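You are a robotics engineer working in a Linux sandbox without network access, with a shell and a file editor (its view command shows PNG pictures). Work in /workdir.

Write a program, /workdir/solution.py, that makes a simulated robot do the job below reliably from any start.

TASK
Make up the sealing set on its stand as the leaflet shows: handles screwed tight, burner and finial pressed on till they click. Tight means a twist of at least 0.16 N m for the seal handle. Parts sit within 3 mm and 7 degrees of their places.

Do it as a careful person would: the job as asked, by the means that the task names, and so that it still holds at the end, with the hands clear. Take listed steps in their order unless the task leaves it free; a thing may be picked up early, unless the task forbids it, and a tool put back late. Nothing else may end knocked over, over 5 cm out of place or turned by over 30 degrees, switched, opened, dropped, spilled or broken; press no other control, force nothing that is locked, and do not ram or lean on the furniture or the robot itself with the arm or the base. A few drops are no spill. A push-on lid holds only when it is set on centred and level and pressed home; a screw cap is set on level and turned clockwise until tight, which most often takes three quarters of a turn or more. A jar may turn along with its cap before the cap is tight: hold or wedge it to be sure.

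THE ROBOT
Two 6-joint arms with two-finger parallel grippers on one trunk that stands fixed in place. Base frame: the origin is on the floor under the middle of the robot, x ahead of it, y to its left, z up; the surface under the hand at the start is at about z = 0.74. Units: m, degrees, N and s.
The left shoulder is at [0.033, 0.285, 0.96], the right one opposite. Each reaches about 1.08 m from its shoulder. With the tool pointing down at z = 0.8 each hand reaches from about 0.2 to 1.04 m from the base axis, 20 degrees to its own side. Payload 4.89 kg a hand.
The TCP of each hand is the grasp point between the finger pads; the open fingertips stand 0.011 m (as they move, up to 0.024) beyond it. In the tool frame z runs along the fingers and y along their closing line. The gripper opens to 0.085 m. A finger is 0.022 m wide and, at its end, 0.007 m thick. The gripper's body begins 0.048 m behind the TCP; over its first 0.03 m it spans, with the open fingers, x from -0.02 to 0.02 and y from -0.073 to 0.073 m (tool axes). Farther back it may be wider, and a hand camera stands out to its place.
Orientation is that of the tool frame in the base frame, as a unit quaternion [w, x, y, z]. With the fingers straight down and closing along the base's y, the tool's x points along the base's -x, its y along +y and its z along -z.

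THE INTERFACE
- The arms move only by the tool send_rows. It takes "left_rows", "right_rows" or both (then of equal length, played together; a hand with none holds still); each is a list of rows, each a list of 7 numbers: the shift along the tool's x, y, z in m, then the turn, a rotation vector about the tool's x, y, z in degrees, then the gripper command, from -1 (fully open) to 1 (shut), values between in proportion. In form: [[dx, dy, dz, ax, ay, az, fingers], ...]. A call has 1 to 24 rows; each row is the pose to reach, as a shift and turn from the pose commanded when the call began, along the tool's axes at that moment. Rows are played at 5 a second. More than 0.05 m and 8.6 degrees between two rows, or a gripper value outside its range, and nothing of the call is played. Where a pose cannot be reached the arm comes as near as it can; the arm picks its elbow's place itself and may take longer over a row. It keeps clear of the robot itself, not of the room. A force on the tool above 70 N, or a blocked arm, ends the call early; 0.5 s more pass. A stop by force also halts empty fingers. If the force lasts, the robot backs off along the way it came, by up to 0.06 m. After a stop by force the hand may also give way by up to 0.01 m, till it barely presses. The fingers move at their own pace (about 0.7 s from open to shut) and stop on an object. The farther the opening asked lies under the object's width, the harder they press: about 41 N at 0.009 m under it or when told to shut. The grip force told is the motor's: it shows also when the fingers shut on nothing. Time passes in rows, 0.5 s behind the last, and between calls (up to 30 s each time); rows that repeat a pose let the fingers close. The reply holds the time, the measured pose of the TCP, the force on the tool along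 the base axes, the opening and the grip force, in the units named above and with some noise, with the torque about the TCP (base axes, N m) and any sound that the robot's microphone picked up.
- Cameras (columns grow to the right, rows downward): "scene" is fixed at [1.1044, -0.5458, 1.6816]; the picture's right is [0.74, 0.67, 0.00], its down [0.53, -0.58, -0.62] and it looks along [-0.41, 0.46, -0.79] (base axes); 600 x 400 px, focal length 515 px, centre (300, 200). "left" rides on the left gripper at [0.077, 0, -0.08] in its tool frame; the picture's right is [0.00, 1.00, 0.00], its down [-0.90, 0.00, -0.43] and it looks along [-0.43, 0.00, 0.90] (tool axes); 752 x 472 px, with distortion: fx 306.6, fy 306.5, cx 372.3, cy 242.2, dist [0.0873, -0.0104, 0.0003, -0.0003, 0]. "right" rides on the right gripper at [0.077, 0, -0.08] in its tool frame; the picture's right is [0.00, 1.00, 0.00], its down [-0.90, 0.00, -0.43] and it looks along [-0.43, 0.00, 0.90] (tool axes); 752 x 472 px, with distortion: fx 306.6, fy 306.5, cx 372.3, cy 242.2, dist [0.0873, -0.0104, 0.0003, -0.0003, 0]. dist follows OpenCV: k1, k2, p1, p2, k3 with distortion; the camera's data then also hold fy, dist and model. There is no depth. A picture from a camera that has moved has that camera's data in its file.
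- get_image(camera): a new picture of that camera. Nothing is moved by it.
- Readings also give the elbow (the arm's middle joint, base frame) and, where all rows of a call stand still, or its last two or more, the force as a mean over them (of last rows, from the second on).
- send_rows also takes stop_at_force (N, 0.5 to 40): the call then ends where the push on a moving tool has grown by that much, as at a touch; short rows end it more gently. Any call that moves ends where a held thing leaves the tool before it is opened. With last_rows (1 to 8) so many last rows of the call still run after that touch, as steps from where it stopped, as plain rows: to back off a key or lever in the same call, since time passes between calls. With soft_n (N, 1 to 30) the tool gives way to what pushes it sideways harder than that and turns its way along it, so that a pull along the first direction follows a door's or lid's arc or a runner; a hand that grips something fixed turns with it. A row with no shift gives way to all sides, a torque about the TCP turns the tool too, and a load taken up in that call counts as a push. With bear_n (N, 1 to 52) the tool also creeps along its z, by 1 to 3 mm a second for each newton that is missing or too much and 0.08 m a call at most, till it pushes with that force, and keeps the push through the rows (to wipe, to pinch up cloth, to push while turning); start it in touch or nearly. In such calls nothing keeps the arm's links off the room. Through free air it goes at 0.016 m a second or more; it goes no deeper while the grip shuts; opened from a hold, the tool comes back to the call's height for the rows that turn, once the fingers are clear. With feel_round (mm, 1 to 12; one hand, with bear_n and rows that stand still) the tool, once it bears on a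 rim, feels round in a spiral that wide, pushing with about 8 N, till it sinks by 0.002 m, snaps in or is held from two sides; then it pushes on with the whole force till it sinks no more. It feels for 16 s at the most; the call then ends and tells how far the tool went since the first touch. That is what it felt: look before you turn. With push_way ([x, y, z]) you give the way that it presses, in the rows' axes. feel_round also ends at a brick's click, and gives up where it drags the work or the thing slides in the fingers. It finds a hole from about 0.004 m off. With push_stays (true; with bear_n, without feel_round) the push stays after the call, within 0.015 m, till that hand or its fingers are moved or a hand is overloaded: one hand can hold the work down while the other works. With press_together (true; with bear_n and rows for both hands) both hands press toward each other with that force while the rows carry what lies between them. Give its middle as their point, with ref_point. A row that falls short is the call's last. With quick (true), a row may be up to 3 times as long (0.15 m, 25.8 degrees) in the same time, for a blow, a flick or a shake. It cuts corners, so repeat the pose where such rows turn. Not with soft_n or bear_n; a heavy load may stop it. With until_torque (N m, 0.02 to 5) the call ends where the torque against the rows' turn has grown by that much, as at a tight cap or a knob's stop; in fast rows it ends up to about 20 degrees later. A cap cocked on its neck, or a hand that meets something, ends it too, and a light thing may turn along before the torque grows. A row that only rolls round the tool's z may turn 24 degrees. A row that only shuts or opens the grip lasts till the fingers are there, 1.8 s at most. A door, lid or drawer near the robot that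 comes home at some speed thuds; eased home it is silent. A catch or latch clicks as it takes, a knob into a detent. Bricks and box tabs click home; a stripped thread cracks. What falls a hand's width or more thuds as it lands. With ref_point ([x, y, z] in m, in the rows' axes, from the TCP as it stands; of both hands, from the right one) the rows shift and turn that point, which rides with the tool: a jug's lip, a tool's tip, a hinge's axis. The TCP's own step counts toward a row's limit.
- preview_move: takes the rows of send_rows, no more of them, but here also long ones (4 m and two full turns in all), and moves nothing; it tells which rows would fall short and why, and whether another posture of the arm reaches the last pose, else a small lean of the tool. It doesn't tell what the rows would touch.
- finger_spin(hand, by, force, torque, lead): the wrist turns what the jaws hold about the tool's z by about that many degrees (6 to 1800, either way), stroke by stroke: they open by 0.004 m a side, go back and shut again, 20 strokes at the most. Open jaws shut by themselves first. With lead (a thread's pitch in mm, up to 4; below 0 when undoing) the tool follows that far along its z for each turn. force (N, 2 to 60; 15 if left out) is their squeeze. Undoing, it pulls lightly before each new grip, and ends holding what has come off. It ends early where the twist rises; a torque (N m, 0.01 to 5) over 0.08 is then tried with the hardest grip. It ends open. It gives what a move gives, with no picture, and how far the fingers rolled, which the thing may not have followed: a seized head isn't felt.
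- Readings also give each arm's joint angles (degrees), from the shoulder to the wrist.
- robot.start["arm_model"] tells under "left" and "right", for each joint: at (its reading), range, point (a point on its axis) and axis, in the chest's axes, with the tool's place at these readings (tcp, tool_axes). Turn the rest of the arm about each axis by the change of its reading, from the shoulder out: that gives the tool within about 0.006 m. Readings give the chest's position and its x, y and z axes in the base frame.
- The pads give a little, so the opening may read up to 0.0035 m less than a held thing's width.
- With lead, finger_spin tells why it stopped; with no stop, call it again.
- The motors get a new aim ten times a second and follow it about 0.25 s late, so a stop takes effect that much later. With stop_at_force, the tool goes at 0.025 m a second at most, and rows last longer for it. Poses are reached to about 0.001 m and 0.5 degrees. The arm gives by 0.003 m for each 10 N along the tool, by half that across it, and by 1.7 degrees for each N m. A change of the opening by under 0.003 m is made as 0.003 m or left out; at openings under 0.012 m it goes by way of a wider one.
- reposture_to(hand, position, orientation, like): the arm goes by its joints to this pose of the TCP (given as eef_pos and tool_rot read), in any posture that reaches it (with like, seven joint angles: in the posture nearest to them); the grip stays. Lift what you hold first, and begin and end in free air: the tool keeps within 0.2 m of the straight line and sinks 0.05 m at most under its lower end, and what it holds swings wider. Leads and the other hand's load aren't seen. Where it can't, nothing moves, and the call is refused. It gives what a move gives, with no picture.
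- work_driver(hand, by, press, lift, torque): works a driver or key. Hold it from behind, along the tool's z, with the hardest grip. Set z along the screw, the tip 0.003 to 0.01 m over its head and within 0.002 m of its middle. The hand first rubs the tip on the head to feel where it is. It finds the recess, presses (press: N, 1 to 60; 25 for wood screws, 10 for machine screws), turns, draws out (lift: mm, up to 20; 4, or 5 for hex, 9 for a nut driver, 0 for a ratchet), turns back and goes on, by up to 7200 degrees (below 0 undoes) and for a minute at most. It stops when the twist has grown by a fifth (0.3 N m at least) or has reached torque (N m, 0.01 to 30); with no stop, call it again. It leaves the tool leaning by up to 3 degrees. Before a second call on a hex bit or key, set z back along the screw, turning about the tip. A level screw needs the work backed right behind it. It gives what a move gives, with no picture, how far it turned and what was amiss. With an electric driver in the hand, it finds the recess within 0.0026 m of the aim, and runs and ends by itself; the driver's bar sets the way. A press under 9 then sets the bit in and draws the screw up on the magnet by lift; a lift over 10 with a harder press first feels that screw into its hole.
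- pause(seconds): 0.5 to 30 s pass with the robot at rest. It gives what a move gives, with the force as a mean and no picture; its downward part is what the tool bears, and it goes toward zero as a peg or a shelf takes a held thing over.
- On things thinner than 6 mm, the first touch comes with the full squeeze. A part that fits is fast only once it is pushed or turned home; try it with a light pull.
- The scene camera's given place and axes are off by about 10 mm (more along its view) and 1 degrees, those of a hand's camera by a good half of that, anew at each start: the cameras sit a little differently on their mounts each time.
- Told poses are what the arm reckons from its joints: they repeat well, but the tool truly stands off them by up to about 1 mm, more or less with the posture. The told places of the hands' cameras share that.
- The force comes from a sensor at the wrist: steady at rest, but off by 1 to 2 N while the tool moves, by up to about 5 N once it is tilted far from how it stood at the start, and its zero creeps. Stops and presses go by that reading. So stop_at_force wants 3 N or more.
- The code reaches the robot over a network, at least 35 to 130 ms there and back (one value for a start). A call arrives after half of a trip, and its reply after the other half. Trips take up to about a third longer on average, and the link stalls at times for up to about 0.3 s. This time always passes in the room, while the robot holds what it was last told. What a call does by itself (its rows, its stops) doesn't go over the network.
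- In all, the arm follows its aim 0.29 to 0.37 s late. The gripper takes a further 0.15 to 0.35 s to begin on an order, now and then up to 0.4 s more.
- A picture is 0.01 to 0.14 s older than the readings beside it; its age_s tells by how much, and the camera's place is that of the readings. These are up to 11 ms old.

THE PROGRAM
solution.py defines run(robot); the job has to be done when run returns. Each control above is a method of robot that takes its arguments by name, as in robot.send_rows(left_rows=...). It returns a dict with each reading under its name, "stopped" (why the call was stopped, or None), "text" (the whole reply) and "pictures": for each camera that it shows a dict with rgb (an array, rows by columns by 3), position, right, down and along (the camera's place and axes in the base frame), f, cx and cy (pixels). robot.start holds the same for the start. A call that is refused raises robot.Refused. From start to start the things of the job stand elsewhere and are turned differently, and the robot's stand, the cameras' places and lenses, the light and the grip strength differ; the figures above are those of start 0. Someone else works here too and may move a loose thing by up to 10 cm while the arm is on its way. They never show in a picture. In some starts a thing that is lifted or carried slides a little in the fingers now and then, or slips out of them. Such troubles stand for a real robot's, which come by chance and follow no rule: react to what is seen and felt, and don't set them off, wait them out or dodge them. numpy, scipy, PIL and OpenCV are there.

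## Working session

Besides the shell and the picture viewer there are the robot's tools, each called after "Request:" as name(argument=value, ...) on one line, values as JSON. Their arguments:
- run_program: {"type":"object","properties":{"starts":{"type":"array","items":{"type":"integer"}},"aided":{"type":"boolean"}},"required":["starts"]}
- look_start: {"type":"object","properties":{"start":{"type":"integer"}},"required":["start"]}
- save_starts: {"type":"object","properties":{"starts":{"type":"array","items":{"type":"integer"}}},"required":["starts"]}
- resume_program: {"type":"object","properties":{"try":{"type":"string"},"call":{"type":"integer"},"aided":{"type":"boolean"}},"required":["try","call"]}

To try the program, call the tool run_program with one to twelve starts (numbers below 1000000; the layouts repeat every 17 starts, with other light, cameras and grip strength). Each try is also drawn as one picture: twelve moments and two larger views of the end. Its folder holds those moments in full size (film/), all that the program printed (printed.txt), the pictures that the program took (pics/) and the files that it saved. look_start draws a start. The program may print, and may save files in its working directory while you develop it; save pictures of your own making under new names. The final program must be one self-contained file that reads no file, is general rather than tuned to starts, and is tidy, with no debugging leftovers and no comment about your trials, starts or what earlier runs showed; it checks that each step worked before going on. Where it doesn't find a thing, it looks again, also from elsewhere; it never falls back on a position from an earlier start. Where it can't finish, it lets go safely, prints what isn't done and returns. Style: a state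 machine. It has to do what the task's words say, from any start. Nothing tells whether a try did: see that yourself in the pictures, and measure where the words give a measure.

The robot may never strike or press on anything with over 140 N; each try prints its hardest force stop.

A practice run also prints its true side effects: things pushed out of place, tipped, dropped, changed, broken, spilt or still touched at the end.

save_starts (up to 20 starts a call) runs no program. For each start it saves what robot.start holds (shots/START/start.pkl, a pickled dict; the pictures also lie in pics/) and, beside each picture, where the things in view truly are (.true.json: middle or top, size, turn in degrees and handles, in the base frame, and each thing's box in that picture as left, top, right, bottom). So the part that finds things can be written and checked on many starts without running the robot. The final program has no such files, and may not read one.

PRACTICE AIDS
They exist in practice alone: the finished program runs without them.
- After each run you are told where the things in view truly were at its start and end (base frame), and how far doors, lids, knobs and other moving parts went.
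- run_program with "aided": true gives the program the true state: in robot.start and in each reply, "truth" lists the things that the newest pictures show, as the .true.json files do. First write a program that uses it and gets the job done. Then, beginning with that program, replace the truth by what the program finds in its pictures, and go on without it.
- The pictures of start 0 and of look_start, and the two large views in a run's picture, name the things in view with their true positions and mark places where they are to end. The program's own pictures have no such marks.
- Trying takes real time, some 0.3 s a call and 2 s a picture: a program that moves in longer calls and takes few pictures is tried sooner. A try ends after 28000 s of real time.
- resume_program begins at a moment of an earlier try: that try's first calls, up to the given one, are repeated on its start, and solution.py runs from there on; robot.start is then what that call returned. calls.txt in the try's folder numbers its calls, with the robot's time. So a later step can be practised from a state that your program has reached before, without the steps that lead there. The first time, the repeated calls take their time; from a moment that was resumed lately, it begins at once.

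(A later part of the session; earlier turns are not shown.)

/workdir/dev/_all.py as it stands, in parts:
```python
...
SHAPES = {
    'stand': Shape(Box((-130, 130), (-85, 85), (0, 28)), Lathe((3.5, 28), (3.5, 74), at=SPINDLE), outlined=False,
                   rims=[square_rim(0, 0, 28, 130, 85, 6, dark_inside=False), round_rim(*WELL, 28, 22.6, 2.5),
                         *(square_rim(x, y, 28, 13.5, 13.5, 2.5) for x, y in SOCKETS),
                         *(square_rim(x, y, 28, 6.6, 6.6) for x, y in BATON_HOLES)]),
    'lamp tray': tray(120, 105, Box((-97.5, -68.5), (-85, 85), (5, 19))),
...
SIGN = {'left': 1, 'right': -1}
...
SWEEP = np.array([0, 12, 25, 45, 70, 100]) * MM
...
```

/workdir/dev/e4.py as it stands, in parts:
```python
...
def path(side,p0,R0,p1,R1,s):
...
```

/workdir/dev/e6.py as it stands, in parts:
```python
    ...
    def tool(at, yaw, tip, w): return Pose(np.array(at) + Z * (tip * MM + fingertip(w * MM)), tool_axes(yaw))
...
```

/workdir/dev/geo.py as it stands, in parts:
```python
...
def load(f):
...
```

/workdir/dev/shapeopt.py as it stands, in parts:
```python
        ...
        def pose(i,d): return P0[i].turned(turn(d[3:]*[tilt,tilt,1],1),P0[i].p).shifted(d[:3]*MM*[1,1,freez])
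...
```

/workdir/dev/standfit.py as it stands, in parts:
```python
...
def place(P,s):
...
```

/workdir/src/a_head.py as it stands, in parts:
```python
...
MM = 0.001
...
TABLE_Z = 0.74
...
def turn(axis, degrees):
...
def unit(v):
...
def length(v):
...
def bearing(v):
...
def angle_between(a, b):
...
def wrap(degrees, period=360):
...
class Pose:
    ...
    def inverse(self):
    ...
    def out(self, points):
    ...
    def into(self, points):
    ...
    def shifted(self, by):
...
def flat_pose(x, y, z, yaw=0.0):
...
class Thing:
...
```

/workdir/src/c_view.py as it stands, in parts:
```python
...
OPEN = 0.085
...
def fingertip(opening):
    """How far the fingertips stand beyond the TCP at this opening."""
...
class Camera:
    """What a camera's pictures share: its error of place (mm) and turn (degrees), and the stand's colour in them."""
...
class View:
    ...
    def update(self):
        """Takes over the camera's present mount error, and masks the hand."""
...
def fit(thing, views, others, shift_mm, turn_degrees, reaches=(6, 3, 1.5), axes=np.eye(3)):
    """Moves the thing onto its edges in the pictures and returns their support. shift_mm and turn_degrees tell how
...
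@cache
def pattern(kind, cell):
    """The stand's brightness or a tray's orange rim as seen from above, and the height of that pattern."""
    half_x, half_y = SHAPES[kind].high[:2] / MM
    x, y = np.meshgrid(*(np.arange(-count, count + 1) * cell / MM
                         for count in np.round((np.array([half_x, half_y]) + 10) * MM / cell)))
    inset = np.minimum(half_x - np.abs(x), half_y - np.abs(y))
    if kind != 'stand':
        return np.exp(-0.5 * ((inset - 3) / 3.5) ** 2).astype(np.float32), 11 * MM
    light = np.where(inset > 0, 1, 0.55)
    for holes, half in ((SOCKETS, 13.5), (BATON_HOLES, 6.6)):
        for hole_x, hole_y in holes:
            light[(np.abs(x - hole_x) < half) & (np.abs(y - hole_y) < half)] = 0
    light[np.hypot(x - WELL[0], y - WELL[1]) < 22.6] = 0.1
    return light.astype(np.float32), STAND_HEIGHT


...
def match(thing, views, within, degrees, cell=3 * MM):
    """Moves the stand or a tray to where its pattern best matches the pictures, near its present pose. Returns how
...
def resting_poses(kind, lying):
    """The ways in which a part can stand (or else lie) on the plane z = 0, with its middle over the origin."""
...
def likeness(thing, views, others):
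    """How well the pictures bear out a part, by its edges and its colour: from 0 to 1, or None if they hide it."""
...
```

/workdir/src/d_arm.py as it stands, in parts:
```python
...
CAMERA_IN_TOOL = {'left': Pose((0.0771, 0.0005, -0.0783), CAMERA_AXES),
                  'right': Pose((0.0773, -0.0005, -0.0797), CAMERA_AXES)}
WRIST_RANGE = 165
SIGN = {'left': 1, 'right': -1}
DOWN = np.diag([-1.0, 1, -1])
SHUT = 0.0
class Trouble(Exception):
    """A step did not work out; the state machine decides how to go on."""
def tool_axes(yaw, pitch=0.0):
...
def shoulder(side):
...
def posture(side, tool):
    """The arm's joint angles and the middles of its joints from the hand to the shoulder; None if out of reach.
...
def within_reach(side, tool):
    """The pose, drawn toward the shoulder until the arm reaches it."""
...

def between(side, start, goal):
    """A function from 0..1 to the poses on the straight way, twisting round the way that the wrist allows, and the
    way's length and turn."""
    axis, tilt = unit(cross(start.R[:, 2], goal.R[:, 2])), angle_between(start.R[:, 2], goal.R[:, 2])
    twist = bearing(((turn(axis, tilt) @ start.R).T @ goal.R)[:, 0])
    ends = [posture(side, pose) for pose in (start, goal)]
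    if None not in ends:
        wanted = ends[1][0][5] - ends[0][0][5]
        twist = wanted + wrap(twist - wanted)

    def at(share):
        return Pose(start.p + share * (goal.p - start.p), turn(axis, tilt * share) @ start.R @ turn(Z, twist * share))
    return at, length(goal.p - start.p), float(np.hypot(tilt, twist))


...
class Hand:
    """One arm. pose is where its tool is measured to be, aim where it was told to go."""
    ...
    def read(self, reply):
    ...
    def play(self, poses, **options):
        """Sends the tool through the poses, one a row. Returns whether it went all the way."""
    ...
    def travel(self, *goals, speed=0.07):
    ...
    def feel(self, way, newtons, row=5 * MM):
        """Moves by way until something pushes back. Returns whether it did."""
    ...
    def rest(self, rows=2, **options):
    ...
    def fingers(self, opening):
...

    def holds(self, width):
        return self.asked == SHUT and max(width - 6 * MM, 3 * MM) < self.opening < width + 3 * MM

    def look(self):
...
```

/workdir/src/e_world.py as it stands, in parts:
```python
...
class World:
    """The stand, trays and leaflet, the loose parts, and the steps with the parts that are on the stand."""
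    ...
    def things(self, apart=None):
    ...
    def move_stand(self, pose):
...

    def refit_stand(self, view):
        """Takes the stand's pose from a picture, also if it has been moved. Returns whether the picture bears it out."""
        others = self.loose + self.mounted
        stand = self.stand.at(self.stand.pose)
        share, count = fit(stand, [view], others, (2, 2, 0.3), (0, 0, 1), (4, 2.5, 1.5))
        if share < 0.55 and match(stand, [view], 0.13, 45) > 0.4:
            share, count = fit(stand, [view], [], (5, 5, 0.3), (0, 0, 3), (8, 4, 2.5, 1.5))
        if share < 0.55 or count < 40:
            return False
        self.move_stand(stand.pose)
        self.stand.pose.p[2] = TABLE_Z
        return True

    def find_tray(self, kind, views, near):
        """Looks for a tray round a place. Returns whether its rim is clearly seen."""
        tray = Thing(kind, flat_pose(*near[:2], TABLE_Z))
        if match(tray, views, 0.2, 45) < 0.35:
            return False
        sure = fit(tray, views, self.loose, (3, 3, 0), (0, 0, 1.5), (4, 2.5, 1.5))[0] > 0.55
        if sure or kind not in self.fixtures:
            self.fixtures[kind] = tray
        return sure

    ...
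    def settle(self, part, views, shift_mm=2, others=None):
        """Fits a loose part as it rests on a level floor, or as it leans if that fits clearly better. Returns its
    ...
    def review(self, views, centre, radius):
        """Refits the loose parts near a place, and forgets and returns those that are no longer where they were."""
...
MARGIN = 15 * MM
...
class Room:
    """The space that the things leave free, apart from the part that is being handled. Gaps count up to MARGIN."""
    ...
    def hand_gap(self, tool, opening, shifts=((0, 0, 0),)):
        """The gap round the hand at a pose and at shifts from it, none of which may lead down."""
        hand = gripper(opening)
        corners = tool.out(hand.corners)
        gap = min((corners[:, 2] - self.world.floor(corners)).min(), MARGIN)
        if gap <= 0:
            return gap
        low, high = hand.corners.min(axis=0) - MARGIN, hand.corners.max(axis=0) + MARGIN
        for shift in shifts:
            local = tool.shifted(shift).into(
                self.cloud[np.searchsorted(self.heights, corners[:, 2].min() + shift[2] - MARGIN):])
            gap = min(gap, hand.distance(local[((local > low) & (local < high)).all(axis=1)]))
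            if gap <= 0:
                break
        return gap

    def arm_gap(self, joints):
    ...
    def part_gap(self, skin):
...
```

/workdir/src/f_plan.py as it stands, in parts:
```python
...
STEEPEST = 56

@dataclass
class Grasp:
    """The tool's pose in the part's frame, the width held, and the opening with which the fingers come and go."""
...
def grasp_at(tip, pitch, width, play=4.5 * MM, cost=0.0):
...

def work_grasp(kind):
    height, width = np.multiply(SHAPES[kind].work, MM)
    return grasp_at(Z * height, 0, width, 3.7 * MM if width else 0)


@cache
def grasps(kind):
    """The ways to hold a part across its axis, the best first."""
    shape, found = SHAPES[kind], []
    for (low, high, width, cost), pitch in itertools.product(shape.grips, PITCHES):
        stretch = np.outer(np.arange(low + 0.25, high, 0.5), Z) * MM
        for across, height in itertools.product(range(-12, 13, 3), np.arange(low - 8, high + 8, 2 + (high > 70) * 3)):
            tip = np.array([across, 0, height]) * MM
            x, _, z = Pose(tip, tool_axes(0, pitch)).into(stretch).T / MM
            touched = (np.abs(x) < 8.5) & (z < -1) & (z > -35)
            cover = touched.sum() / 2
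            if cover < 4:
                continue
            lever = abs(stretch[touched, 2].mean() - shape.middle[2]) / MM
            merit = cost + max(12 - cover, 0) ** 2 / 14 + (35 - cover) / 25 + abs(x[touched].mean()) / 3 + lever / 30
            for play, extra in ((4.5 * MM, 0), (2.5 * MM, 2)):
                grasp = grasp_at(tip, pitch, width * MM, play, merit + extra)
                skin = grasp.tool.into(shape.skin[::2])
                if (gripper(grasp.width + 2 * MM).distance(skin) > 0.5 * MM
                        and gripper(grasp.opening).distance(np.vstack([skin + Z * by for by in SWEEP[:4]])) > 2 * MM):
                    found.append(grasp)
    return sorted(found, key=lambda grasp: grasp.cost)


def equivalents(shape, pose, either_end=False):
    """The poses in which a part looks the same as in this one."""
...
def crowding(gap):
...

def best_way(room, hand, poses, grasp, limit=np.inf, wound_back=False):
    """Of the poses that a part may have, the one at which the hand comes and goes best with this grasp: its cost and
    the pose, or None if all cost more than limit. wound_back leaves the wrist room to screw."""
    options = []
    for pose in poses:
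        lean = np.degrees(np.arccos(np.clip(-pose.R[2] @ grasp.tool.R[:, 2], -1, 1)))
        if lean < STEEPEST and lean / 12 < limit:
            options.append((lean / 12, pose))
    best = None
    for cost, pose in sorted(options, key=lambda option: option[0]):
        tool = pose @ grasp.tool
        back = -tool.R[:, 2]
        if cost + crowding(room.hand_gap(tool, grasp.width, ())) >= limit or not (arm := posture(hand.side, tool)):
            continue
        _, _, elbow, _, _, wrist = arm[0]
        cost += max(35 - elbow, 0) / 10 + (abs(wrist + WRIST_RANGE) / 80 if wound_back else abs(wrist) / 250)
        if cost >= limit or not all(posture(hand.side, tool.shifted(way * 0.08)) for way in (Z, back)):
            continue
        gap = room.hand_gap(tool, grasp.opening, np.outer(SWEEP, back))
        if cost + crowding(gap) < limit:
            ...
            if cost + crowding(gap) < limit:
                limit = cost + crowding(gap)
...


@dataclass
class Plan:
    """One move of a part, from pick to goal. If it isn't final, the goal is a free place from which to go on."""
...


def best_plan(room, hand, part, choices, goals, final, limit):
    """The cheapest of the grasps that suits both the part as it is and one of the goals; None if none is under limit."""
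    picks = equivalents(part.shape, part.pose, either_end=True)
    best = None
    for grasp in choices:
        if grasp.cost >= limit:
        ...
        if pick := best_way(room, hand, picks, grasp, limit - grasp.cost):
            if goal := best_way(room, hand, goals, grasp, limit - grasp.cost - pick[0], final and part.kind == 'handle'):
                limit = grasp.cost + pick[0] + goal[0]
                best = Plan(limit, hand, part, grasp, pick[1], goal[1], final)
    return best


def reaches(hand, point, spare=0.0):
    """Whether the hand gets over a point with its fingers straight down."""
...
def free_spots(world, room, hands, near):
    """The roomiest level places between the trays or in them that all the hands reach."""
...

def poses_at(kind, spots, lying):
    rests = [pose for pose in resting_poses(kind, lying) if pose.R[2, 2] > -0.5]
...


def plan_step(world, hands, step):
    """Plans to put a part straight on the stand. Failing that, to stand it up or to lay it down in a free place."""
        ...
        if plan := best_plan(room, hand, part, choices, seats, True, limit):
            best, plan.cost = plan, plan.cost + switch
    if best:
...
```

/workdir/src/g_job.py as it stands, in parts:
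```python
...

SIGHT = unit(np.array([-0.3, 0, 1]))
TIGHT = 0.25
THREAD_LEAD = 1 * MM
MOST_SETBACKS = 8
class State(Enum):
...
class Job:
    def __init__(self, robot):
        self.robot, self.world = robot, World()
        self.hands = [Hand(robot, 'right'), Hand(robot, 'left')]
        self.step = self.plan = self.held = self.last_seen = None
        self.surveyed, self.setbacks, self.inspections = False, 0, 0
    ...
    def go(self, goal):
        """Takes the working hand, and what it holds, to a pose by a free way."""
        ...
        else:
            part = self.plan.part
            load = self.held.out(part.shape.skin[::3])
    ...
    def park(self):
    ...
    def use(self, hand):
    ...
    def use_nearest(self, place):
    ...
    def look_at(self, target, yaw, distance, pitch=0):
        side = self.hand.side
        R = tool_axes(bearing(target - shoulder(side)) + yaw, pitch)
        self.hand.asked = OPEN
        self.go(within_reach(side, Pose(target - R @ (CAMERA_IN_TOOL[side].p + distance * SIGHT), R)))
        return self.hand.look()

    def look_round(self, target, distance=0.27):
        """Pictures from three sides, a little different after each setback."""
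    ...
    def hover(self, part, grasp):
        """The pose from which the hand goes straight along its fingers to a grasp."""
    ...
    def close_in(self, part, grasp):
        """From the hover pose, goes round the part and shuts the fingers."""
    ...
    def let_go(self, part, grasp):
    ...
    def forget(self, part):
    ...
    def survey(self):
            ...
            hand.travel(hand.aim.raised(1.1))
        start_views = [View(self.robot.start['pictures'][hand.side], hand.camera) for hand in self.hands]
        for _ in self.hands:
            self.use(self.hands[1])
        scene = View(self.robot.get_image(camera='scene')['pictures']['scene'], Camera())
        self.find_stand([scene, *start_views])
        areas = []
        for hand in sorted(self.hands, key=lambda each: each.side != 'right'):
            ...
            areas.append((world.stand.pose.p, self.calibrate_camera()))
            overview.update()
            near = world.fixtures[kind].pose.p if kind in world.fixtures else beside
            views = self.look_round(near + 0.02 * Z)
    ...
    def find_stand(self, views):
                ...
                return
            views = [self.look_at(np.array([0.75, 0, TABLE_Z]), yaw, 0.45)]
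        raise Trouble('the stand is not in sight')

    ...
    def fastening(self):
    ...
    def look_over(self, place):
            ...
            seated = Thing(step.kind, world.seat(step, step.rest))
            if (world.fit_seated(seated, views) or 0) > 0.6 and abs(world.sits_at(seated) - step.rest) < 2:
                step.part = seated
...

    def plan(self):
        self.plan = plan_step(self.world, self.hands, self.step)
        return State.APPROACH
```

```bash
cd /workdir && python - <<'E'
s=open('src/g_job.py').read()
s=s[:s.index("    def plan(self):")]
s=s.replace("self.plan.part","self.move.part").replace("self.step = self.plan = self.held","self.step = self.move = self.held")
s=s.replace("[Hand(robot, 'right'), Hand(robot, 'left')]","[Hand(robot, 'left'), Hand(robot, 'right')]")
old=s[s.index("        start_views = ["):s.index("        areas = []")]
s=s.replace(old,'''        pictures = self.robot.start['pictures']
        scene = View(pictures['scene'], Camera())
        self.find_stand([scene, *(View(pictures[hand.side], hand.camera) for hand in self.hands)])
''')
s=s.replace('''            overview.update()
''','''            scene = View(self.robot.get_image(camera='scene')['pictures']['scene'], Camera())
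            overview.update()
''')
s=s.replace('''            views = [self.look_at(np.array([0.75, 0, TABLE_Z]), yaw, 0.45)]
''','''            self.hand.travel(vantage(self.hand.side, np.array([0.75, 0, TABLE_Z]), yaw, 0.45))
            views = [self.hand.look()]
''')
old=s[s.index("        side = self.hand.side\n        R = tool_axes(bearing(target"):s.index("        return self.hand.look()\n\n    def look_round")]
s=s.replace(old,'''        self.hand.asked = OPEN
        self.go(vantage(self.hand.side, target, yaw, distance, pitch))
''')
s=s.replace("SIGHT = unit(np.array([-0.3, 0, 1]))\n","")
s=s.replace("abs(world.sits_at(seated) - step.rest) < 2","abs(world.height_of(seated) - step.rest) < 2")
s+='''    def plan(self):
        self.move = plan_step(self.world, self.hands, self.step)
        self.move.part.pose = self.move.pick
        return State.APPROACH

    def approach(self):
        world, part, grasp = self.world, self.move.part, self.move.grasp
        self.use(self.move.hand)
        self.hand.asked = grasp.opening
        self.go(self.hover(part, grasp))
        view = self.hand.look()
        if (world.settle(part, [view], 3) or 0) < 0.45:
            self.forget(part)
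            raise Trouble('the part is not where it was')
        if gone := world.review([view], part.middle, 0.11):
            self.last_seen = gone[0].middle
            raise Trouble(f'a {gone[0].kind} nearby is not where it was')
        if not best_way(Room(world, part), self.hand, [part.pose], grasp):
            raise Trouble('there is less room for the fingers than there seemed to be')
        return State.GRASP

    def grasp(self):
        hand, part, grasp = self.hand, self.move.part, self.move.grasp
        self.close_in(part, grasp)
        held = grasp.tool.inverse()
        self.held = held.shifted((hand.pose.into(part.middle) - held.out(part.shape.middle)) * [1, 0, 1])
        self.lift_out()
        return State.CARRY

    def lift_out(self):
        """Lifts the held part straight up, out of any hole and off any pin."""
        hand, entry = self.hand, self.world.seat(self.step, self.step.entry).p
        foot = (hand.aim @ self.held).p
        rise = max(0.02, entry[2] + 0.008 - foot[2] if length((foot - entry)[:2]) < 0.02 else 0)
        hand.travel(hand.aim.shifted(Z * rise), speed=0.015)

    def carry(self):
        world, hand, move, step = self.world, self.hand, self.move, self.step
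        part, before = move.part, world.stand.pose
        rise = 25 + (step.entry - step.rest if move.final else 0)
        self.go(within_reach(hand.side, move.goal.shifted(Z * rise * MM) @ self.held.inverse()))
        view = hand.look()
        if not hand.holds(move.grasp.width):
            raise Trouble('the part has slipped out')
        self.held = fit_held(part, self.held, view, world.things(part))
        if not move.final:
            world.review([view], move.goal.p, 0.11)
            return State.SET_DOWN
        if not world.refit_stand([view]):
            raise Trouble('the stand is not clearly seen')
        if step.on:
            world.fit_seated(step.on.part, [view], rise_mm=0)
        seat = world.seat(step, step.rest)
        shift = length(seat.p - move.goal.p)
        move.goal = Pose(seat.p, seat.R @ before.R.T @ move.goal.R)
        if shift > 8 * MM:
            raise Trouble('the stand has been moved')
        return State.INSERT

    def insert(self):
        hand, move, step = self.hand, self.move, self.step
        seated = move.goal @ self.held.inverse()
        depth = (step.entry - step.rest) * MM
        hand.clicked = False
        hand.travel(seated.shifted(Z * (depth + 5 * MM)), speed=0.02)
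        for felt in range(4):
            if self.lower_to(seated.p[2], min(depth / 2, 2.5 * MM)):
                break
            if hand.pose.p[2] - seated.p[2] > depth / 2:
                if felt > 1:
                    raise Trouble('the part does not go in')
                hand.rest(4, bear_n=10, feel_round=3 + felt, push_way=(-hand.aim.R[2]).tolist())
        else:
            raise Trouble('the part does not go home')
        self.world.loose.remove(move.part)
        step.part = move.part
        step.part.pose = Pose((*(hand.pose @ self.held).p[:2], move.goal.p[2]), move.goal.R)
        if step.kind == 'handle':
            return State.SCREW
        self.let_go(move.part, move.grasp)
        return State.CHECK if hand.clicked else self.fastening()

    def lower_to(self, height, tolerance):
        """Lowers the tool until the part bears. Returns whether it got down to the height."""
        hand = self.hand
        hand.feel(Z * min(height - 2.5 * MM - hand.aim.p[2], -2 * MM), 4, 3 * MM)
        if not hand.holds(self.move.grasp.width):
            raise Trouble('the part has slipped out')
        return hand.pose.p[2] - height < tolerance

    def set_down(self):
        hand, move = self.hand, self.move
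        resting = move.goal @ self.held.inverse()
        hand.travel(resting.shifted(Z * 12 * MM), speed=0.02)
        if not self.lower_to(resting.p[2], 4 * MM):
            raise Trouble('something is in the way of the part')
        move.part.pose = move.goal
        self.let_go(move.part, move.grasp)
        self.setbacks += 1
        return State.CHOOSE if self.setbacks <= MOST_SETBACKS else State.FINISH

    def take_hold(self):
        """Grips a part that is set on, from straight above, to fasten it."""
        world, part, grasp = self.world, self.step.part, work_grasp(self.step.kind)
        self.use_nearest(part.pose.p)
        way = best_way(Room(world, part), self.hand, equivalents(part.shape, part.pose), grasp,
                       wound_back=part.kind == 'handle')
        if way is None:
            raise Trouble('there is no room to fasten the part')
        part.pose = way[1]
        self.hand.asked = grasp.opening
        self.go(self.hover(part, grasp))
        self.see_seated(self.step.home - 2.5, self.step.rest + 4)
        self.close_in(part, grasp)

    def screw(self):
        hand, grasp = self.hand, work_grasp('handle')
        if self.held is None:
            self.take_hold()
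        hand, self.held = self.hand, None
        idle, turned, creeping = hand.torque[2], 0, 0
        while hand.torque[2] - idle < TIGHT or not creeping:
            if turned > 11 * 360:
                raise Trouble('the handle does not get tight')
            wrist = posture(hand.side, hand.aim)[0][5]
            if wrist > WRIST_RANGE - (4 if creeping else 20):
                self.wind_back(grasp, 90 if creeping else wrist + WRIST_RANGE - 3)
            elif creeping:
                self.twist(4, 1, 3)
                creeping = creeping + 1 if creeping < 12 or hand.torque[2] - idle > 0.08 else 0
                turned += 4
            else:
                rows = int((WRIST_RANGE - wrist) / 20)
                creeping = int(not self.twist(20, rows, 0, until_torque=0.1))
                turned += 20 * rows
        self.step.part.pose.p[2] = self.world.seat(self.step, self.step.home).p[2]
        self.let_go(self.step.part, grasp)
        return State.CHECK

    def twist(self, degrees, rows, rests, **options):
        """Turns clockwise by so many degrees a row, following the thread down."""
        poses = [self.hand.aim @ flat_pose(0, 0, THREAD_LEAD * degrees * k / 360, degrees * k)
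                 for k in range(1, rows + 1)]
        return self.hand.play(poses + poses[-1:] * rests, **options)

    def wind_back(self, grasp, degrees):
        hand = self.hand
        hand.fingers(grasp.opening)
        rows = int(np.ceil(degrees / 23))
        hand.play([hand.aim @ flat_pose(0, 0, 0, -degrees * min(k / rows, 1)) for k in range(1, rows + 2)])
        hand.fingers(SHUT)
        if not hand.holds(grasp.width):
            raise Trouble('the handle is no longer between the fingers')

    def press(self):
        self.take_hold()
        hand, step = self.hand, self.step
        hand.clicked = False
        hand.feel(-Z * 8 * MM, 4, 2 * MM)
        for newtons in (15, 25, 35, 45, 52):
            if not hand.clicked:
                hand.rest(6, bear_n=newtons)
        self.let_go(step.part, work_grasp(step.kind))
        if not hand.clicked:
            raise Trouble('the part does not click')
        step.part.pose.p[2] = self.world.seat(step, step.home).p[2]
        return State.CHECK

    def see_seated(self, lowest, highest):
        """Sees that the step's part is in its place, between two heights (mm). If it isn't, it counts as loose."""
        world, step, part = self.world, self.step, self.step.part
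        back, asked = self.hand.aim, self.hand.asked
        for second_look in (False, True):
            views = self.look_round(part.middle, 0.22) if second_look else [self.hand.look()]
            seen = part.at(part.pose)
            like = world.fit_seated(seen, views, apart=part) or 0
            if like > 0.4 and lowest < world.height_of(seen) < highest:
                part.pose = seen.pose
                if second_look:
                    self.hand.asked = asked
                    self.go(back)
                return
        step.part = None
        if like > 0.5:
            world.loose.append(seen)
        self.last_seen = part.middle
        raise Trouble('the part is not in its place')

    def check(self):
        step = self.step
        self.see_seated(step.home - 3, step.home + 2.5)
        step.part.pose.p[2] = self.world.seat(step, step.home).p[2]
        step.done = True
        return State.CHOOSE

    def inspect(self):
        """Takes up again the steps whose parts have left the stand."""
        world = self.world
        self.inspections += 1
        self.use_nearest(world.stand.pose.p)
        views = self.look_round(world.stand.middle + 0.03 * Z, 0.3)
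        world.refit_stand(views)
        for step in world.steps:
            like = world.fit_seated(step.part.at(step.part.pose), views, apart=step.part)
            if like is not None and like < 0.2:
                step.part, step.done = None, False
        complete = all(step.done for step in world.steps)
        return State.FINISH if complete or self.inspections > 2 else State.CHOOSE

    def recover(self):
        hand, move = self.hand, self.move
        self.setbacks += 1
        if self.setbacks > MOST_SETBACKS:
            return State.FINISH
        if not self.surveyed:
            return State.SURVEY
        hand.rest()
        if self.held is not None and hand.holds(move.grasp.width):
            self.lift_out()
            if self.setbacks % 2 == 0:
                self.move = plan_aside(self.world, move, self.held)
            return State.CARRY
        self.withdraw()
        return State.CHOOSE if self.last_seen is None else State.FIND

    def withdraw(self):
        """Opens the fingers and draws the hand back from whatever it is near."""
        hand = self.hand
        if self.held is not None:
            self.move.part.pose = hand.pose @ self.held
            self.forget(self.move.part)
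            self.held = None
        if hand.asked == SHUT:
            hand.fingers(hand.opening + 7 * MM)
        if hand.aim.p[2] < TABLE_Z + 0.13:
            self.last_seen = hand.aim.p if self.last_seen is None else self.last_seen
            hand.travel(within_reach(hand.side, hand.aim.shifted(-0.06 * hand.aim.R[:, 2])), speed=0.02)

    def finish(self):
        """Puts down what is still held and takes the hand clear."""
        if self.held is not None and self.hand.holds(self.move.grasp.width):
            self.move = plan_aside(self.world, self.move, self.held)
            self.carry()
            self.set_down()
        self.withdraw()
        if self.world.fixtures:
            self.park()
        return State.END


def run(robot):
    Job(robot).run()
'''
open('src/g_job.py','w').write(s)

s=open('src/f_plan.py').read()
s=s.replace("class Plan:","class Move:").replace("best = Plan(","best = Move(").replace("best_plan","best_move")
s=s.replace("if plan := best_move(","if move := best_move(").replace("best, plan.cost = plan, plan.cost + switch","best, move.cost = move, move.cost + switch")
s+='''

def plan_aside(world, move, held):
    """Plans to put down a part that is in the fingers."""
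    room = Room(world, move.part)
    grasp = Grasp(held.inverse(), move.grasp.width, move.grasp.opening)
    spots = free_spots(world, room, [move.hand], move.hand.aim.p)
    for lying in (False, True):
        if way := best_way(room, move.hand, poses_at(move.part.kind, spots, lying), grasp):
            return Move(way[0], move.hand, move.part, move.grasp, move.pick, way[1], False)
    raise Trouble('there is no place to put the part down')
'''
open('src/f_plan.py','w').write(s)

s=open('src/d_arm.py').read()
s=s.replace('''def between(side''','''def vantage(side, target, yaw, distance, pitch=0):
    """A pose of the tool in which its camera looks at the target from a distance, between and ahead of the fingers."""
    R = tool_axes(bearing(target - shoulder(side)) + yaw, pitch)
    return within_reach(side, Pose(target - R @ (CAMERA_IN_TOOL[side].p + distance * unit(Z - 0.3 * X)), R))


def between(side''')
open('src/d_arm.py','w').write(s)

s=open('src/c_view.py').read()
s=s.replace('''@cache
def pattern(''','''def align(view, stand):
    """Corrects the pose of the fixed camera by where it shows the stand."""
    seen = stand.at(stand.pose)
    match(seen, [view], 0.06, 6)
    if fit(seen, [view], [], (15, 15, 15), (1, 1, 1), (4, 3, 2, 1.5))[0] > 0.4:
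        view.pose = stand.pose @ seen.pose.inverse() @ view.pose


@cache
def pattern(''')
s+='''

def fit_held(part, held, view, others):
    """The part's pose in the tool's frame as the picture shows it. One picture tells a shift along the fingers badly
    from one across them, so the part is taken to have slid along them unless that leaves a clearly worse fit."""
    view.carried = [part]
    axes, turns = view.tool.R, part.shape.square
    part.pose = view.tool @ held
    best = fit(part, [view], others, (0.1, 0.5, 3), (0.3, 0.1, 0.7 * turns), axes=axes)[0] + 0.15, part.pose
    if best[0] < 0.85:
        for slide, degrees in itertools.product((0, 5, 10, 15), (0, -10, 10, -20, 20)):
            part.pose = (view.tool @ held).turned(turn(axes[:, 1], degrees), view.tool.p).shifted(-Z * slide * MM)
            share, count = fit(part, [view], others, (1, 0.5, 4), (0.3, 5, 0.7 * turns), (8, 4, 2.5, 1.5), axes)
            if share > best[0] and count > 30:
                best = share, part.pose
    part.pose = best[1]
    return view.tool.inverse() @ part.pose
'''
open('src/c_view.py','w').write(s)

s=open('src/e_world.py').read()
old=s[s.index("    def refit_stand("):s.index("    def find_tray(")]
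s=s.replace(old,'''    def height_of(self, part):
        return self.stand.pose.into(part.pose.p)[2] / MM

    def refit_stand(self, views):
        """Takes the stand's pose from pictures, also if it has been moved. Returns whether they bear it out."""
        stand = self.stand.at(self.stand.pose)
        share, count = fit(stand, views, self.loose + self.mounted, (2, 2, 0), (0, 0, 1), (4, 2.5, 1.5))
        if share < 0.55 and match(stand, views, 0.13, 45) > 0.4:
            share, count = fit(stand, views, [], (5, 5, 0), (0, 0, 3), (8, 4, 2.5, 1.5))
        if share < 0.55 or count < 40:
            return False
        self.move_stand(stand.pose)
        return True

    def fit_seated(self, part, views, apart=None, rise_mm=2.5):
        """Fits a part that stands upright in its place on the stand, and returns its likeness."""
        others = self.things(apart or part)
        fit(part, views, others, (0.5, 0.5, rise_mm), (0, 0, part.shape.square), (5, 2.5, 1.5))
        return likeness(part, views, others)

''')
open('src/e_world.py','w').write(s)
E
cat > dev/t_plan.py <<'E'
import sys; sys.path.insert(0,'/workdir/dev')
from lib import *
Wd=pickle.load(open('dev/worlds.pkl','rb'))
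class H:
    def __init__(s,side): s.side=side
for k in SHAPES:
    if isinstance(SHAPES[k],Part) and len(sys.argv)<2: t0=time.time(); print(k,len(grasps(k)),'%.1fs'%(time.time()-t0),end='; ')
for s in list(map(int,sys.argv[1:])) or Wd:
    W=World()
    for k,p,R in Wd[s]:
        t=Thing(k,Pose(p,R))
        if isinstance(t.shape,Part): W.loose.append(t)
        else: W.fixtures[k]=t
    hands=[H('right'),H('left')]; row=[]; T0=time.time()
    for st in W.steps:
        for n in range(4):
            t0=time.time()
            try: m=plan_step(W,hands,st)
            except Trouble as e: row.append(f'{st.name} FAIL'); break
            if m.hand is not hands[0]: hands.reverse()
            tip=m.grasp.tool.out(Z*fingertip(m.grasp.width))*1000; pitch=angle_between(m.grasp.tool.R[:,2],-Z)
            if m.cost>5.5 or pitch>1 or not m.final or len(sys.argv)>1: row.append(f"{st.name}:{m.hand.side[0]} c{m.cost:.1f} p{pitch:.0f} tip{tip[0]:.0f},{tip[2]:.0f} o{(m.grasp.opening-m.grasp.width)*500:.1f}{'' if m.final else ' ASIDE tilt%.0f'%angle_between(m.goal.R[:,2],Z)} {time.time()-t0:.0f}s")
            m.part.pose=m.goal
            if m.final: W.loose.remove(m.part); st.part=m.part; m.part.pose=Pose(W.seat(st,st.home).p,m.goal.R); break
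    print('\n',s,'%.0fs'%(time.time()-T0),' | '.join(row),flush=True)
E
python dev/t_plan.py 0; timeout 550 python dev/t_plan.py
```

```text
 0 35s die 1:r c3.8 p0 tip0,18 o4.5 4s | die 2:r c3.8 p0 tip0,18 o4.5 2s | die 3:r c3.8 p0 tip0,18 o4.5 1s | ferrule 1:r c4.6 p0 tip0,4 o4.5 4s | ferrule 2:r c4.6 p0 tip0,4 o4.5 3s | ferrule 3:r c4.6 p0 tip0,4 o4.5 2s | handle 1:r c0.4 p0 tip0,45 o3.7 0s | handle 2:r c0.1 p0 tip0,45 o3.7 0s | handle 3:r c14.5 p45 tip0,50 o4.5 ASIDE tilt0 9s | handle 3:l c1.1 p0 tip0,45 o3.7 0s | lamp:l c1.0 p0 tip0,20 o4.5 3s | burner:l c2.7 p0 tip0,4 o4.5 1s | snuffer:l c1.8 p0 tip0,6 o4.5 1s | green spool:l c2.2 p0 tip0,6 o4.5 1s | red spool:l c1.6 p0 tip0,6 o4.5 1s | finial:l c2.3 p0 tip0,4 o4.5 1s | baton 1 (red):l c0.8 p0 tip0,32 o4.5 0s | baton 2 (red):l c0.8 p0 tip0,32 o4.5 0s | baton 3 (green):l c0.6 p0 tip0,32 o4.5 0s | baton 4 (blue):l c0.6 p0 tip0,32 o4.5 0s
die 3094 0.8s; ferrule 1314 0.2s; handle 3012 0.8s; lamp 3060 1.0s; burner 1480 0.4s; snuffer 2070 0.4s; green spool 1714 0.4s; red spool 1714 0.4s; finial 1558 0.3s; red baton 1840 0.3s; green baton 1840 0.3s; blue baton 1840 0.3s; 
 0 28s handle 3:r c14.5 p45 tip0,50 o4.5 ASIDE tilt0 8s

 1 32s handle 3:r c19.2 p45 tip-3,50 o4.5 ASIDE tilt0 9s

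 2 36s handle 3:r c3.5 p90 tip3,52 o4.5 ASIDE tilt86 10s | handle 3:r c10.1 p45 tip3,52 o4.5 ASIDE tilt0 4s

 4 57s handle 3:r c5.0 p90 tip-3,60 o4.5 ASIDE tilt86 9s | handle 3:r c2.0 p90 tip-3,50 o4.5 ASIDE tilt86 9s | handle 3:r c2.0 p90 tip-3,50 o4.5 ASIDE tilt86 9s | handle 3:r c2.0 p90 tip-3,50 o4.5 ASIDE tilt86 9s

 5 54s die 1:r c8.0 p15 tip3,31 o4.5 12s | ferrule 1:r c10.0 p15 tip3,8 o4.5 23s | ferrule 3:r c7.0 p0 tip0,4 o4.5 3s | handle 1:r c1.1 p0 tip0,32 o4.5 ASIDE tilt0 0s | handle 1:r c1.1 p0 tip0,32 o4.5 ASIDE tilt0 0s | handle 1:r c1.1 p0 tip0,38 o4.5 ASIDE tilt0 0s | handle 1:r c1.1 p0 tip0,38 o4.5 ASIDE tilt0 0s | baton 1 (red):l c3.5 p15 tip6,27 o4.5 3s

 6 31s handle 3:r c13.9 p45 tip0,50 o4.5 ASIDE tilt0 7s | baton 1 (red):l c3.7 p15 tip6,37 o4.5 2s | baton 2 (red):l c3.9 p15 tip-6,37 o4.5 1s

 8 46s die 3:l c8.2 p15 tip3,31 o4.5 6s | handle 3:l c5.6 p90 tip3,52 o4.5 ASIDE tilt86 5s | handle 3:l c18.9 p45 tip-3,52 o4.5 ASIDE tilt0 11s

 9 83s die 2:l c8.0 p0 tip-6,18 o4.5 11s | die 3:l c8.8 p15 tip3,31 o4.5 6s | ferrule 2:l c5.6 p0 tip0,4 o4.5 10s | ferrule 3:l c10.0 p15 tip3,8 o4.5 8s | handle 3:l c2.0 p90 tip3,50 o4.5 ASIDE tilt86 8s | handle 3:l c2.0 p90 tip6,50 o4.5 ASIDE tilt86 10s | handle 3:l c2.0 p90 tip6,50 o4.5 ASIDE tilt86 10s | handle 3:l c2.0 p90 tip6,50 o4.5 ASIDE tilt86 10s

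 11 60s ferrule 3:r c5.6 p0 tip0,4 o4.5 2s | handle 2:r c10.4 p45 tip3,52 o4.5 ASIDE tilt0 17s | handle 3:r c19.1 p45 tip3,52 o4.5 ASIDE tilt0 14s | red spool:l c5.8 p15 tip3,8 o4.5 3s | finial:l c6.4 p15 tip3,8 o4.5 4s

 12 29s die 3:r c5.6 p0 tip0,29 o4.5 2s | ferrule 3:r c7.5 p0 tip-6,4 o4.5 4s | handle 3:r c10.1 p45 tip3,52 o4.5 ASIDE tilt0 4s

 14 23s ferrule 3:r c6.7 p0 tip3,4 o4.5 3s

 16 38s ferrule 3:r c5.8 p0 tip0,4 o4.5 2s | handle 3:r c13.9 p45 tip0,50 o4.5 ASIDE tilt0 8s
```

```bash
cd /workdir && cat > dev/t1.py <<'E'
import sys; sys.path.insert(0,'/workdir/dev')
from lib import *
Wd=pickle.load(open('dev/worlds.pkl','rb'))
class H:
    def __init__(s,side): s.side=side
def world(s,n):
    W=World()
    for k,p,R in Wd[s]:
        t=Thing(k,Pose(p,R))
        if isinstance(t.shape,Part): W.loose.append(t)
        else: W.fixtures[k]=t
    for st in W.steps[:n]:
        t=min((p for p in W.loose if p.kind==st.kind),key=lambda p:p.tilt); W.loose.remove(t); t.pose=W.seat(st,st.home); st.part=t
    return W
def why(room,side,pose,g):
    tool=pose@g.tool; a=posture(side,tool)
    if a is None: return 'noIK'
    return 'q%s up%s hand%.1f arm%.1f'%(a[0].round().astype(int),[posture(side,tool.shifted(w*.08)) is not None for w in (Z,-tool.R[:,2])],room.hand_gap(tool,g.opening,np.outer(SWEEP,-tool.R[:,2]))*1000,room.arm_gap(a[1])*1000)
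W=world(5,6); st=W.steps[6]; print(W.seat(st,60).p,W.fixtures['leaflet'].pose.p); room=Room(W)
for side in SIGN:
    for p in equivalents(SHAPES['handle'],W.seat(st,60))[::8]: print(side,why(room,side,p,work_grasp('handle')))
for s in (4,9):
    W=world(s,8); h=[p for p in W.loose if p.kind=='handle'][0]; room=Room(W,h); print(s,h.middle,h.axis,'stand',W.stand.pose.p,'leaf',W.fixtures['leaflet'].pose.p)
    g=grasp_at(np.array([0,0,.05]),45,.0277)
    for side in SIGN:
        sp=free_spots(W,room,[H(side)],h.middle); print(side,sp)
        for gg in (g,grasp_at(np.array([0,0,.05]),-45,.0277)):
            for p in equivalents(h.shape,h.pose):
                if -(p.R@gg.tool.R)[2,2]>.73 and abs((p.R@gg.tool.R)[2,1])<.05: print('  pick',why(room,side,p,gg))
            print('  place',best_way(room,H(side),poses_at('handle',sp,False),gg) is not None)
E
python dev/t1.py
```

```text
[ 0.91 -0.06  0.8 ] [ 0.66 -0.32  0.74]
left noIK
left noIK
left noIK
right noIK
right noIK
right noIK
4 [ 0.63 -0.28  0.76] [-0.96  0.26  0.07] stand [ 0.72 -0.11  0.74] leaf [ 0.53 -0.38  0.74]
left [array([ 0.56, -0.09,  0.74]), array([ 0.5 , -0.11,  0.74]), array([ 0.52, -0.05,  0.74])]
  pick q[ 49  61  72 169 111 -27] up[True, True] hand-10.2 arm-43.1
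  place True
  pick q[ 49  61  72 169 111 153] up[True, True] hand-16.3 arm-43.1
  place True
right [array([ 0.7 , -0.35,  0.74]), array([ 0.56, -0.09,  0.74]), array([ 0.5 , -0.11,  0.74])]
  pick q[  9  40 132 210 105  19] up[True, True] hand-10.2 arm-41.9
  place True
  pick q[   9   40  132  210  105 -161] up[True, True] hand-16.3 arm-41.9
  place True
9 [ 0.74 -0.04  0.76] [ 0.97 -0.24  0.07] stand [0.79 0.13 0.74] leaf [ 0.68 -0.19  0.74]
left [array([0.59, 0.09, 0.74]), array([0.59, 0.15, 0.74]), array([0.59, 0.21, 0.74])]
  pick noIK
  place True
  pick noIK
  place True
right [array([ 0.81, -0.07,  0.74]), array([0.59, 0.09, 0.74]), array([0.59, 0.15, 0.74])]
  pick noIK
  place True
  pick noIK
  place True
```

```bash
cd /workdir && python - <<'E'
s=open('src/f_plan.py').read()
old=s[s.index("def work_grasp("):s.index("@cache\ndef grasps(")]
s=s.replace(old,'''@cache
def work_grasps(kind):
    """The ways to hold a part to screw or press it on: from straight above, or leaning for a longer reach."""
    height, width = np.multiply(SHAPES[kind].work, MM)
    return [grasp_at(Z * (height + 11 * MM * np.sin(np.radians(abs(pitch)))), pitch, width, 3.7 * MM * (width > 0),
                     abs(pitch) / 4) for pitch in (0, 8, -8, 15, -15, 22, -22)]


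''')
old=s[s.index("def best_way("):s.index("@dataclass\nclass Move")]
s=s.replace(old,'''def best_way(room, hand, poses, grasp, limit=np.inf):
    """Of the poses that a part may have, the one at which the hand comes and goes best with this grasp: its cost and
    the pose, or None if all cost more than limit."""
    leans = np.degrees(np.arccos(np.clip([-pose.R[2] @ grasp.tool.R[:, 2] for pose in poses], -1, 1)))
    best = None
    for k in np.argsort(leans):
        cost, tool = leans[k] / 12, poses[k] @ grasp.tool
        if leans[k] > STEEPEST or cost >= limit:
            break
        if cost + crowding(room.hand_gap(tool, grasp.width, ())) >= limit or not (arm := posture(hand.side, tool)):
            continue
        _, _, elbow, _, _, wrist = arm[0]
        cost += max(35 - elbow, 0) / 10 + abs(wrist) / 250
        back = -tool.R[:, 2]
        if cost >= limit or not all(posture(hand.side, tool.shifted(way * 0.06)) for way in (Z, back)):
            continue
        gap = room.hand_gap(tool, grasp.opening, np.outer(SWEEP, back))
        if cost + crowding(gap) < limit:
            gap = min(gap, room.hand_gap(tool, grasp.width, np.outer(SWEEP, Z)), room.arm_gap(arm[1]) - 8 * MM)
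            if cost + crowding(gap) < limit:
                limit = cost + crowding(gap)
                best = limit, poses[k]
    return best


def stroke_room(room, hand, pose, grasp):
    """How far the hand can turn a part about its axis from this pose: anticlockwise and clockwise."""
    def is_free(degrees):
        tool = pose @ flat_pose(0, 0, 0, degrees) @ grasp.tool
        arm = posture(hand.side, tool)
        return (arm and arm[0][2] > 22 and room.arm_gap(arm[1]) > 8 * MM
                and room.hand_gap(tool, grasp.opening, [-Z * 8 * MM]) > 1.5 * MM)
    return [8 * len(list(itertools.takewhile(is_free, way * np.arange(8, 360, 8)))) for way in (1, -1)]


def best_screwing(room, hand, poses, grasp, limit=np.inf):
    """As best_way, for the pose from which the hand can turn the part farthest."""
    if way := best_way(room, hand, poses, grasp, limit):
        back, on = stroke_room(room, hand, way[1], grasp)
        cost = way[0] + (340 - back - on) / 50
        for degrees in range(back, -1, -8) if back + on > 60 and cost < limit else ():
            if start := best_way(room, hand, [way[1] @ flat_pose(0, 0, 0, degrees)], grasp):
                return cost, start[1]
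    return None


''')
s=s.replace("            if goal := best_way(room, hand, goals, grasp, limit - grasp.cost - pick[0], final and part.kind == 'handle'):","            if goal := best_goal(room, hand, goals, grasp, limit - grasp.cost - pick[0]):")
s=s.replace("    picks = equivalents(part.shape, part.pose, either_end=True)\n","    picks = equivalents(part.shape, part.pose, either_end=True)\n    best_goal = best_screwing if final and part.kind == 'handle' else best_way\n")
old=s[s.index("def poses_at("):s.index("def plan_aside(")]
s=s.replace(old,'''def standing_at(kind, spots):
    return [pose for spot in spots for pose in equivalents(SHAPES[kind], Pose(spot))]


def lying_at(room, hand, kind, spots):
    """Poses in which a part lies on a spot so that the hand can then stand it up, and what that would cost."""
    slanted = [next(grasp for grasp in grasps(kind) if abs(angle_between(grasp.tool.R[:, 2], way) - 0) < 1)
               for way in (tool_axes(0, 45)[:, 2], tool_axes(0, -45)[:, 2])]
    rests = [pose for pose in resting_poses(kind, True) if abs(pose.R[2, 2]) < 0.2]
    options = []
    for spot, rest, grasp in itertools.product(spots, rests[::len(rests) // 8], slanted):
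        if room.part_gap(rest.shifted(spot + Z * MARGIN).out(SHAPES[kind].skin)) > 8 * MM:
            if way := best_way(room, hand, equivalents(SHAPES[kind], rest.shifted(spot)), grasp):
                options.append((way[0] + grasp.cost + 4, way[1]))
    options = sorted(options, key=lambda option: option[0])[:4]
    return [pose for _, rest in options for pose in equivalents(SHAPES[kind], rest)], options[0][0] if options else np.inf


def plan_step(world, hands, step):
    """Plans to put a part straight on the stand. Failing that, to stand it up or to lay it down in a free place."""
    parts = [(part, Room(world, part)) for part in world.loose if part.kind == step.kind]
    seats = equivalents(SHAPES[step.kind], world.seat(step, step.rest))
    choices = work_grasps(step.kind) if step.kind == 'handle' else grasps(step.kind)
    best = None
    for (part, room), hand in itertools.product(parts, hands):
        switch = 0 if hand is hands[0] else 1.5
        if move := best_move(room, hand, part, choices, seats, True, best.cost - switch if best else 20):
            best, move.cost = move, move.cost + switch
    if best:
        return best
    nearest = min(hands, key=lambda hand: length(shoulder(hand.side) - seats[0].p))
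    for (part, room), hand in itertools.product(parts, hands):
        finisher = hand if reaches(hand, seats[0].p) else nearest
        spots = free_spots(world, room, {hand, finisher}, part.middle)
        for goals, later in ((standing_at(step.kind, spots), 0), lying_at(room, finisher, step.kind, spots)):
            if move := best_move(room, hand, part, grasps(step.kind), goals, False, (best.cost if best else 30) - later):
                best, move.cost = move, move.cost + later
    if best is None:
        raise Trouble('no part can be got at')
    return best


''')
s=s.replace("abs(angle_between(grasp.tool.R[:, 2], way) - 0) < 1","angle_between(grasp.tool.R[:, 2], way) < 1")
s=s.replace('''    for lying in (False, True):
        if way := best_way(room, move.hand, poses_at(move.part.kind, spots, lying), grasp):''','''    for goals in (standing_at(move.part.kind, spots), lying_at(room, move.hand, move.part.kind, spots)[0]):
        if way := best_way(room, move.hand, goals, grasp):''')
s+='''

def plan_fastening(world, hands, part):
    """The hand and grasp with which to screw or press a part that is set on."""
    room, poses = Room(world, part), equivalents(part.shape, part.pose)
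    best_goal = best_screwing if part.kind == 'handle' else best_way
    moves = [Move(way[0] + grasp.cost + 1.5 * switch, hand, part, grasp, way[1], way[1], True)
             for (switch, hand), grasp in itertools.product(enumerate(hands), work_grasps(part.kind))
             if (way := best_goal(room, hand, poses, grasp))]
    if not moves:
        raise Trouble('there is no room to fasten the part')
    return min(moves, key=lambda move: move.cost)
'''
open('src/f_plan.py','w').write(s)

s=open('src/e_world.py').read()
s=s.replace('"""The gap round the hand at a pose and at shifts from it, none of which may lead down."""','"""The gap under the hand at a pose, and round it at shifts from that pose."""')
open('src/e_world.py','w').write(s)

s=open('src/d_arm.py').read()
s=s.replace("WRIST_RANGE = 165\n","")
open('src/d_arm.py','w').write(s)

s=open('src/g_job.py').read()
old=s[s.index("    def take_hold(self):"):s.index("    def see_seated(")]
s=s.replace(old,'''    def take_hold(self):
        """Grips a part that is set on, to fasten it."""
        move = self.move = plan_fastening(self.world, self.hands, self.step.part)
        move.part.pose = move.pick
        self.use(move.hand)
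        self.hand.asked = move.grasp.opening
        self.go(self.hover(move.part, move.grasp))
        self.see_seated(self.step.home - 2.5, self.step.rest + 4)
        self.close_in(move.part, move.grasp)

    def screw(self):
        """Turns the handle in long strokes until the twist rises, then bit by bit until it is tight."""
        if self.held is None:
            self.take_hold()
        self.held = None
        hand, part, grasp = self.hand, self.step.part, self.move.grasp
        back, on = stroke_room(Room(self.world, part), hand, hand.aim @ grasp.tool.inverse(), grasp)
        span, idle, turned, bits = back + on, hand.torque[2], 0, 0
        while not bits or hand.torque[2] - idle < TIGHT:
            if turned > 11 * 360 or span < 40:
                raise Trouble('the handle does not get tight')
            if on < (4 if bits else 20):
                on += self.regrip(min(64, span - on) if bits else span - on)
                continue
            before = hand.aim
            if bits:
                self.twist(4, rests=2)
                bits = bits + 1 if bits < 12 or hand.torque[2] - idle > 0.08 else 0
            elif not self.twist(on, until_torque=0.1):
                bits = 1
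            stroke = (on + wrap(-bearing((hand.aim.R @ before.R.T)[:, 0]) - on + 150) - 150) if on > 200 else \\
                wrap(-bearing((hand.aim.R @ before.R.T)[:, 0]) - 100) + 100
            on, turned = on - stroke, turned + max(stroke, 4)
        part.pose.p[2] = self.world.seat(self.step, self.step.home).p[2]
        self.let_go(part, grasp)
        return State.CHECK

    def twist(self, degrees, rests=0, lead=THREAD_LEAD, **options):
        """Turns the hand clockwise about the handle's axis, following the thread down."""
        tool = self.move.grasp.tool
        rows = int(np.ceil(abs(degrees) / (21 if tool.R[2, 2] < -0.999 else 8)))
        axis = self.hand.aim @ tool.inverse()
        poses = [axis @ flat_pose(0, 0, -lead * by / 360, -by) @ tool for by in np.arange(1, rows + 1) * degrees / rows]
        return self.hand.play(poses + poses[-1:] * rests, **options)

    def regrip(self, degrees):
        hand, grasp = self.hand, self.move.grasp
        hand.fingers(grasp.opening)
        if not self.twist(-degrees, rests=1, lead=0):
            raise Trouble('the hand cannot turn back')
        hand.fingers(SHUT)
        if not hand.holds(grasp.width):
            raise Trouble('the handle is no longer between the fingers')
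        return degrees

    def press(self):
        """Bears down on the part, harder each time, until it clicks."""
        self.take_hold()
        hand, step = self.hand, self.step
        hand.clicked = False
        hand.feel(-Z * 8 * MM, 4, 2 * MM)
        for newtons in (15, 25, 35, 45, 52):
            if not hand.clicked:
                hand.rest(6, bear_n=newtons, push_way=hand.downward())
        self.let_go(step.part, self.move.grasp)
        if not hand.clicked:
            raise Trouble('the part does not click')
        step.part.pose.p[2] = self.world.seat(step, step.home).p[2]
        return State.CHECK

''')
old=s[s.index("            stroke = (on + wrap"):s.index("            on, turned = on - stroke")]
s=s.replace(old,"            stroke = wrap(-bearing((hand.aim.R @ before.R.T)[:, 0]) - 168) + 168\n")
s=s.replace("push_way=(-hand.aim.R[2]).tolist()","push_way=hand.downward()")
open('src/g_job.py','w').write(s)
s=open('src/d_arm.py').read()
s=s.replace("    def holds(self, width):","    def downward(self):\n        return (-self.aim.R[2]).tolist()\n\n    def holds(self, width):")
open('src/d_arm.py','w').write(s)
s=open('dev/t_plan.py').read()
s=s.replace("            if m.final: W.loose.remove(m.part); st.part=m.part; m.part.pose=Pose(W.seat(st,st.home).p,m.goal.R); break","""            if m.final:
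                W.loose.remove(m.part); st.part=m.part
                if st.kind=='handle':
                    a=stroke_room(Room(W,m.part),m.hand,m.goal,m.grasp)
                    if a[1]<300: row.append(f'arc{a}')
                elif m.part.shape.work:
                    f=plan_fastening(W,hands,m.part)
                    if f.grasp.cost or f.hand is not m.hand: row.append(f'press {f.hand.side[0]} {f.grasp.cost*4} c{f.cost:.1f}')
                m.part.pose=Pose(W.seat(st,st.home).p,m.goal.R); break""")
open('dev/t_plan.py','w').write(s)
E
timeout 580 python dev/t_plan.py
```

```text
die 3094 0.7s; ferrule 1314 0.2s; handle 3012 0.8s; lamp 3060 0.9s; burner 1480 0.4s; snuffer 2070 0.4s; green spool 1714 0.4s; red spool 1714 0.4s; finial 1558 0.3s; red baton 1840 0.3s; green baton 1840 0.3s; blue baton 1840 0.3s; 
 0 25s handle 3:r c14.5 p45 tip0,50 o4.5 ASIDE tilt0 7s

 1 27s handle 3:r c19.2 p45 tip-3,50 o4.5 ASIDE tilt0 7s | press r 0.0 c1.5

 2 29s handle 3 FAIL

 4 29s handle 3 FAIL

 5 64s die 1:r c8.0 p15 tip3,31 o4.5 13s | ferrule 1:r c10.0 p15 tip3,8 o4.5 24s | ferrule 3:r c7.0 p0 tip0,4 o4.5 3s | handle 1:r c9.5 p8 tip0,47 o3.7 0s | arc[8, 64] | handle 3:r c14.3 p45 tip0,50 o4.5 ASIDE tilt0 8s | baton 1 (red):l c3.5 p15 tip6,27 o4.5 3s

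 6 33s handle 3:r c13.9 p45 tip0,50 o4.5 ASIDE tilt0 8s | baton 1 (red):l c3.7 p15 tip6,37 o4.5 2s | baton 2 (red):l c3.9 p15 tip-6,37 o4.5 1s

 8 35s die 1:l c5.5 p0 tip0,18 o4.5 10s | die 3:l c8.2 p15 tip3,31 o4.5 6s | handle 3 FAIL

 9 56s die 2:l c6.8 p0 tip0,18 o4.5 11s | die 3:l c8.8 p15 tip3,31 o4.5 6s | ferrule 2:l c5.6 p0 tip0,4 o4.5 10s | ferrule 3:l c10.0 p15 tip3,8 o4.5 8s | handle 3 FAIL

 11 58s ferrule 3:r c5.6 p0 tip0,4 o4.5 2s | handle 2:r c10.4 p45 tip3,52 o4.5 ASIDE tilt0 17s | handle 3:r c19.1 p45 tip3,52 o4.5 ASIDE tilt0 15s | finial:l c6.4 p15 tip3,8 o4.5 4s | press r 0.0 c1.5

 12 26s die 3:r c5.6 p0 tip0,29 o4.5 2s | ferrule 3:r c7.5 p0 tip-6,4 o4.5 3s | handle 3:r c10.1 p45 tip3,52 o4.5 ASIDE tilt0 4s

 14 24s ferrule 3:r c6.7 p0 tip3,4 o4.5 2s

 16 36s ferrule 3:r c5.8 p0 tip0,4 o4.5 2s | handle 3:r c13.9 p45 tip0,50 o4.5 ASIDE tilt0 8s
```

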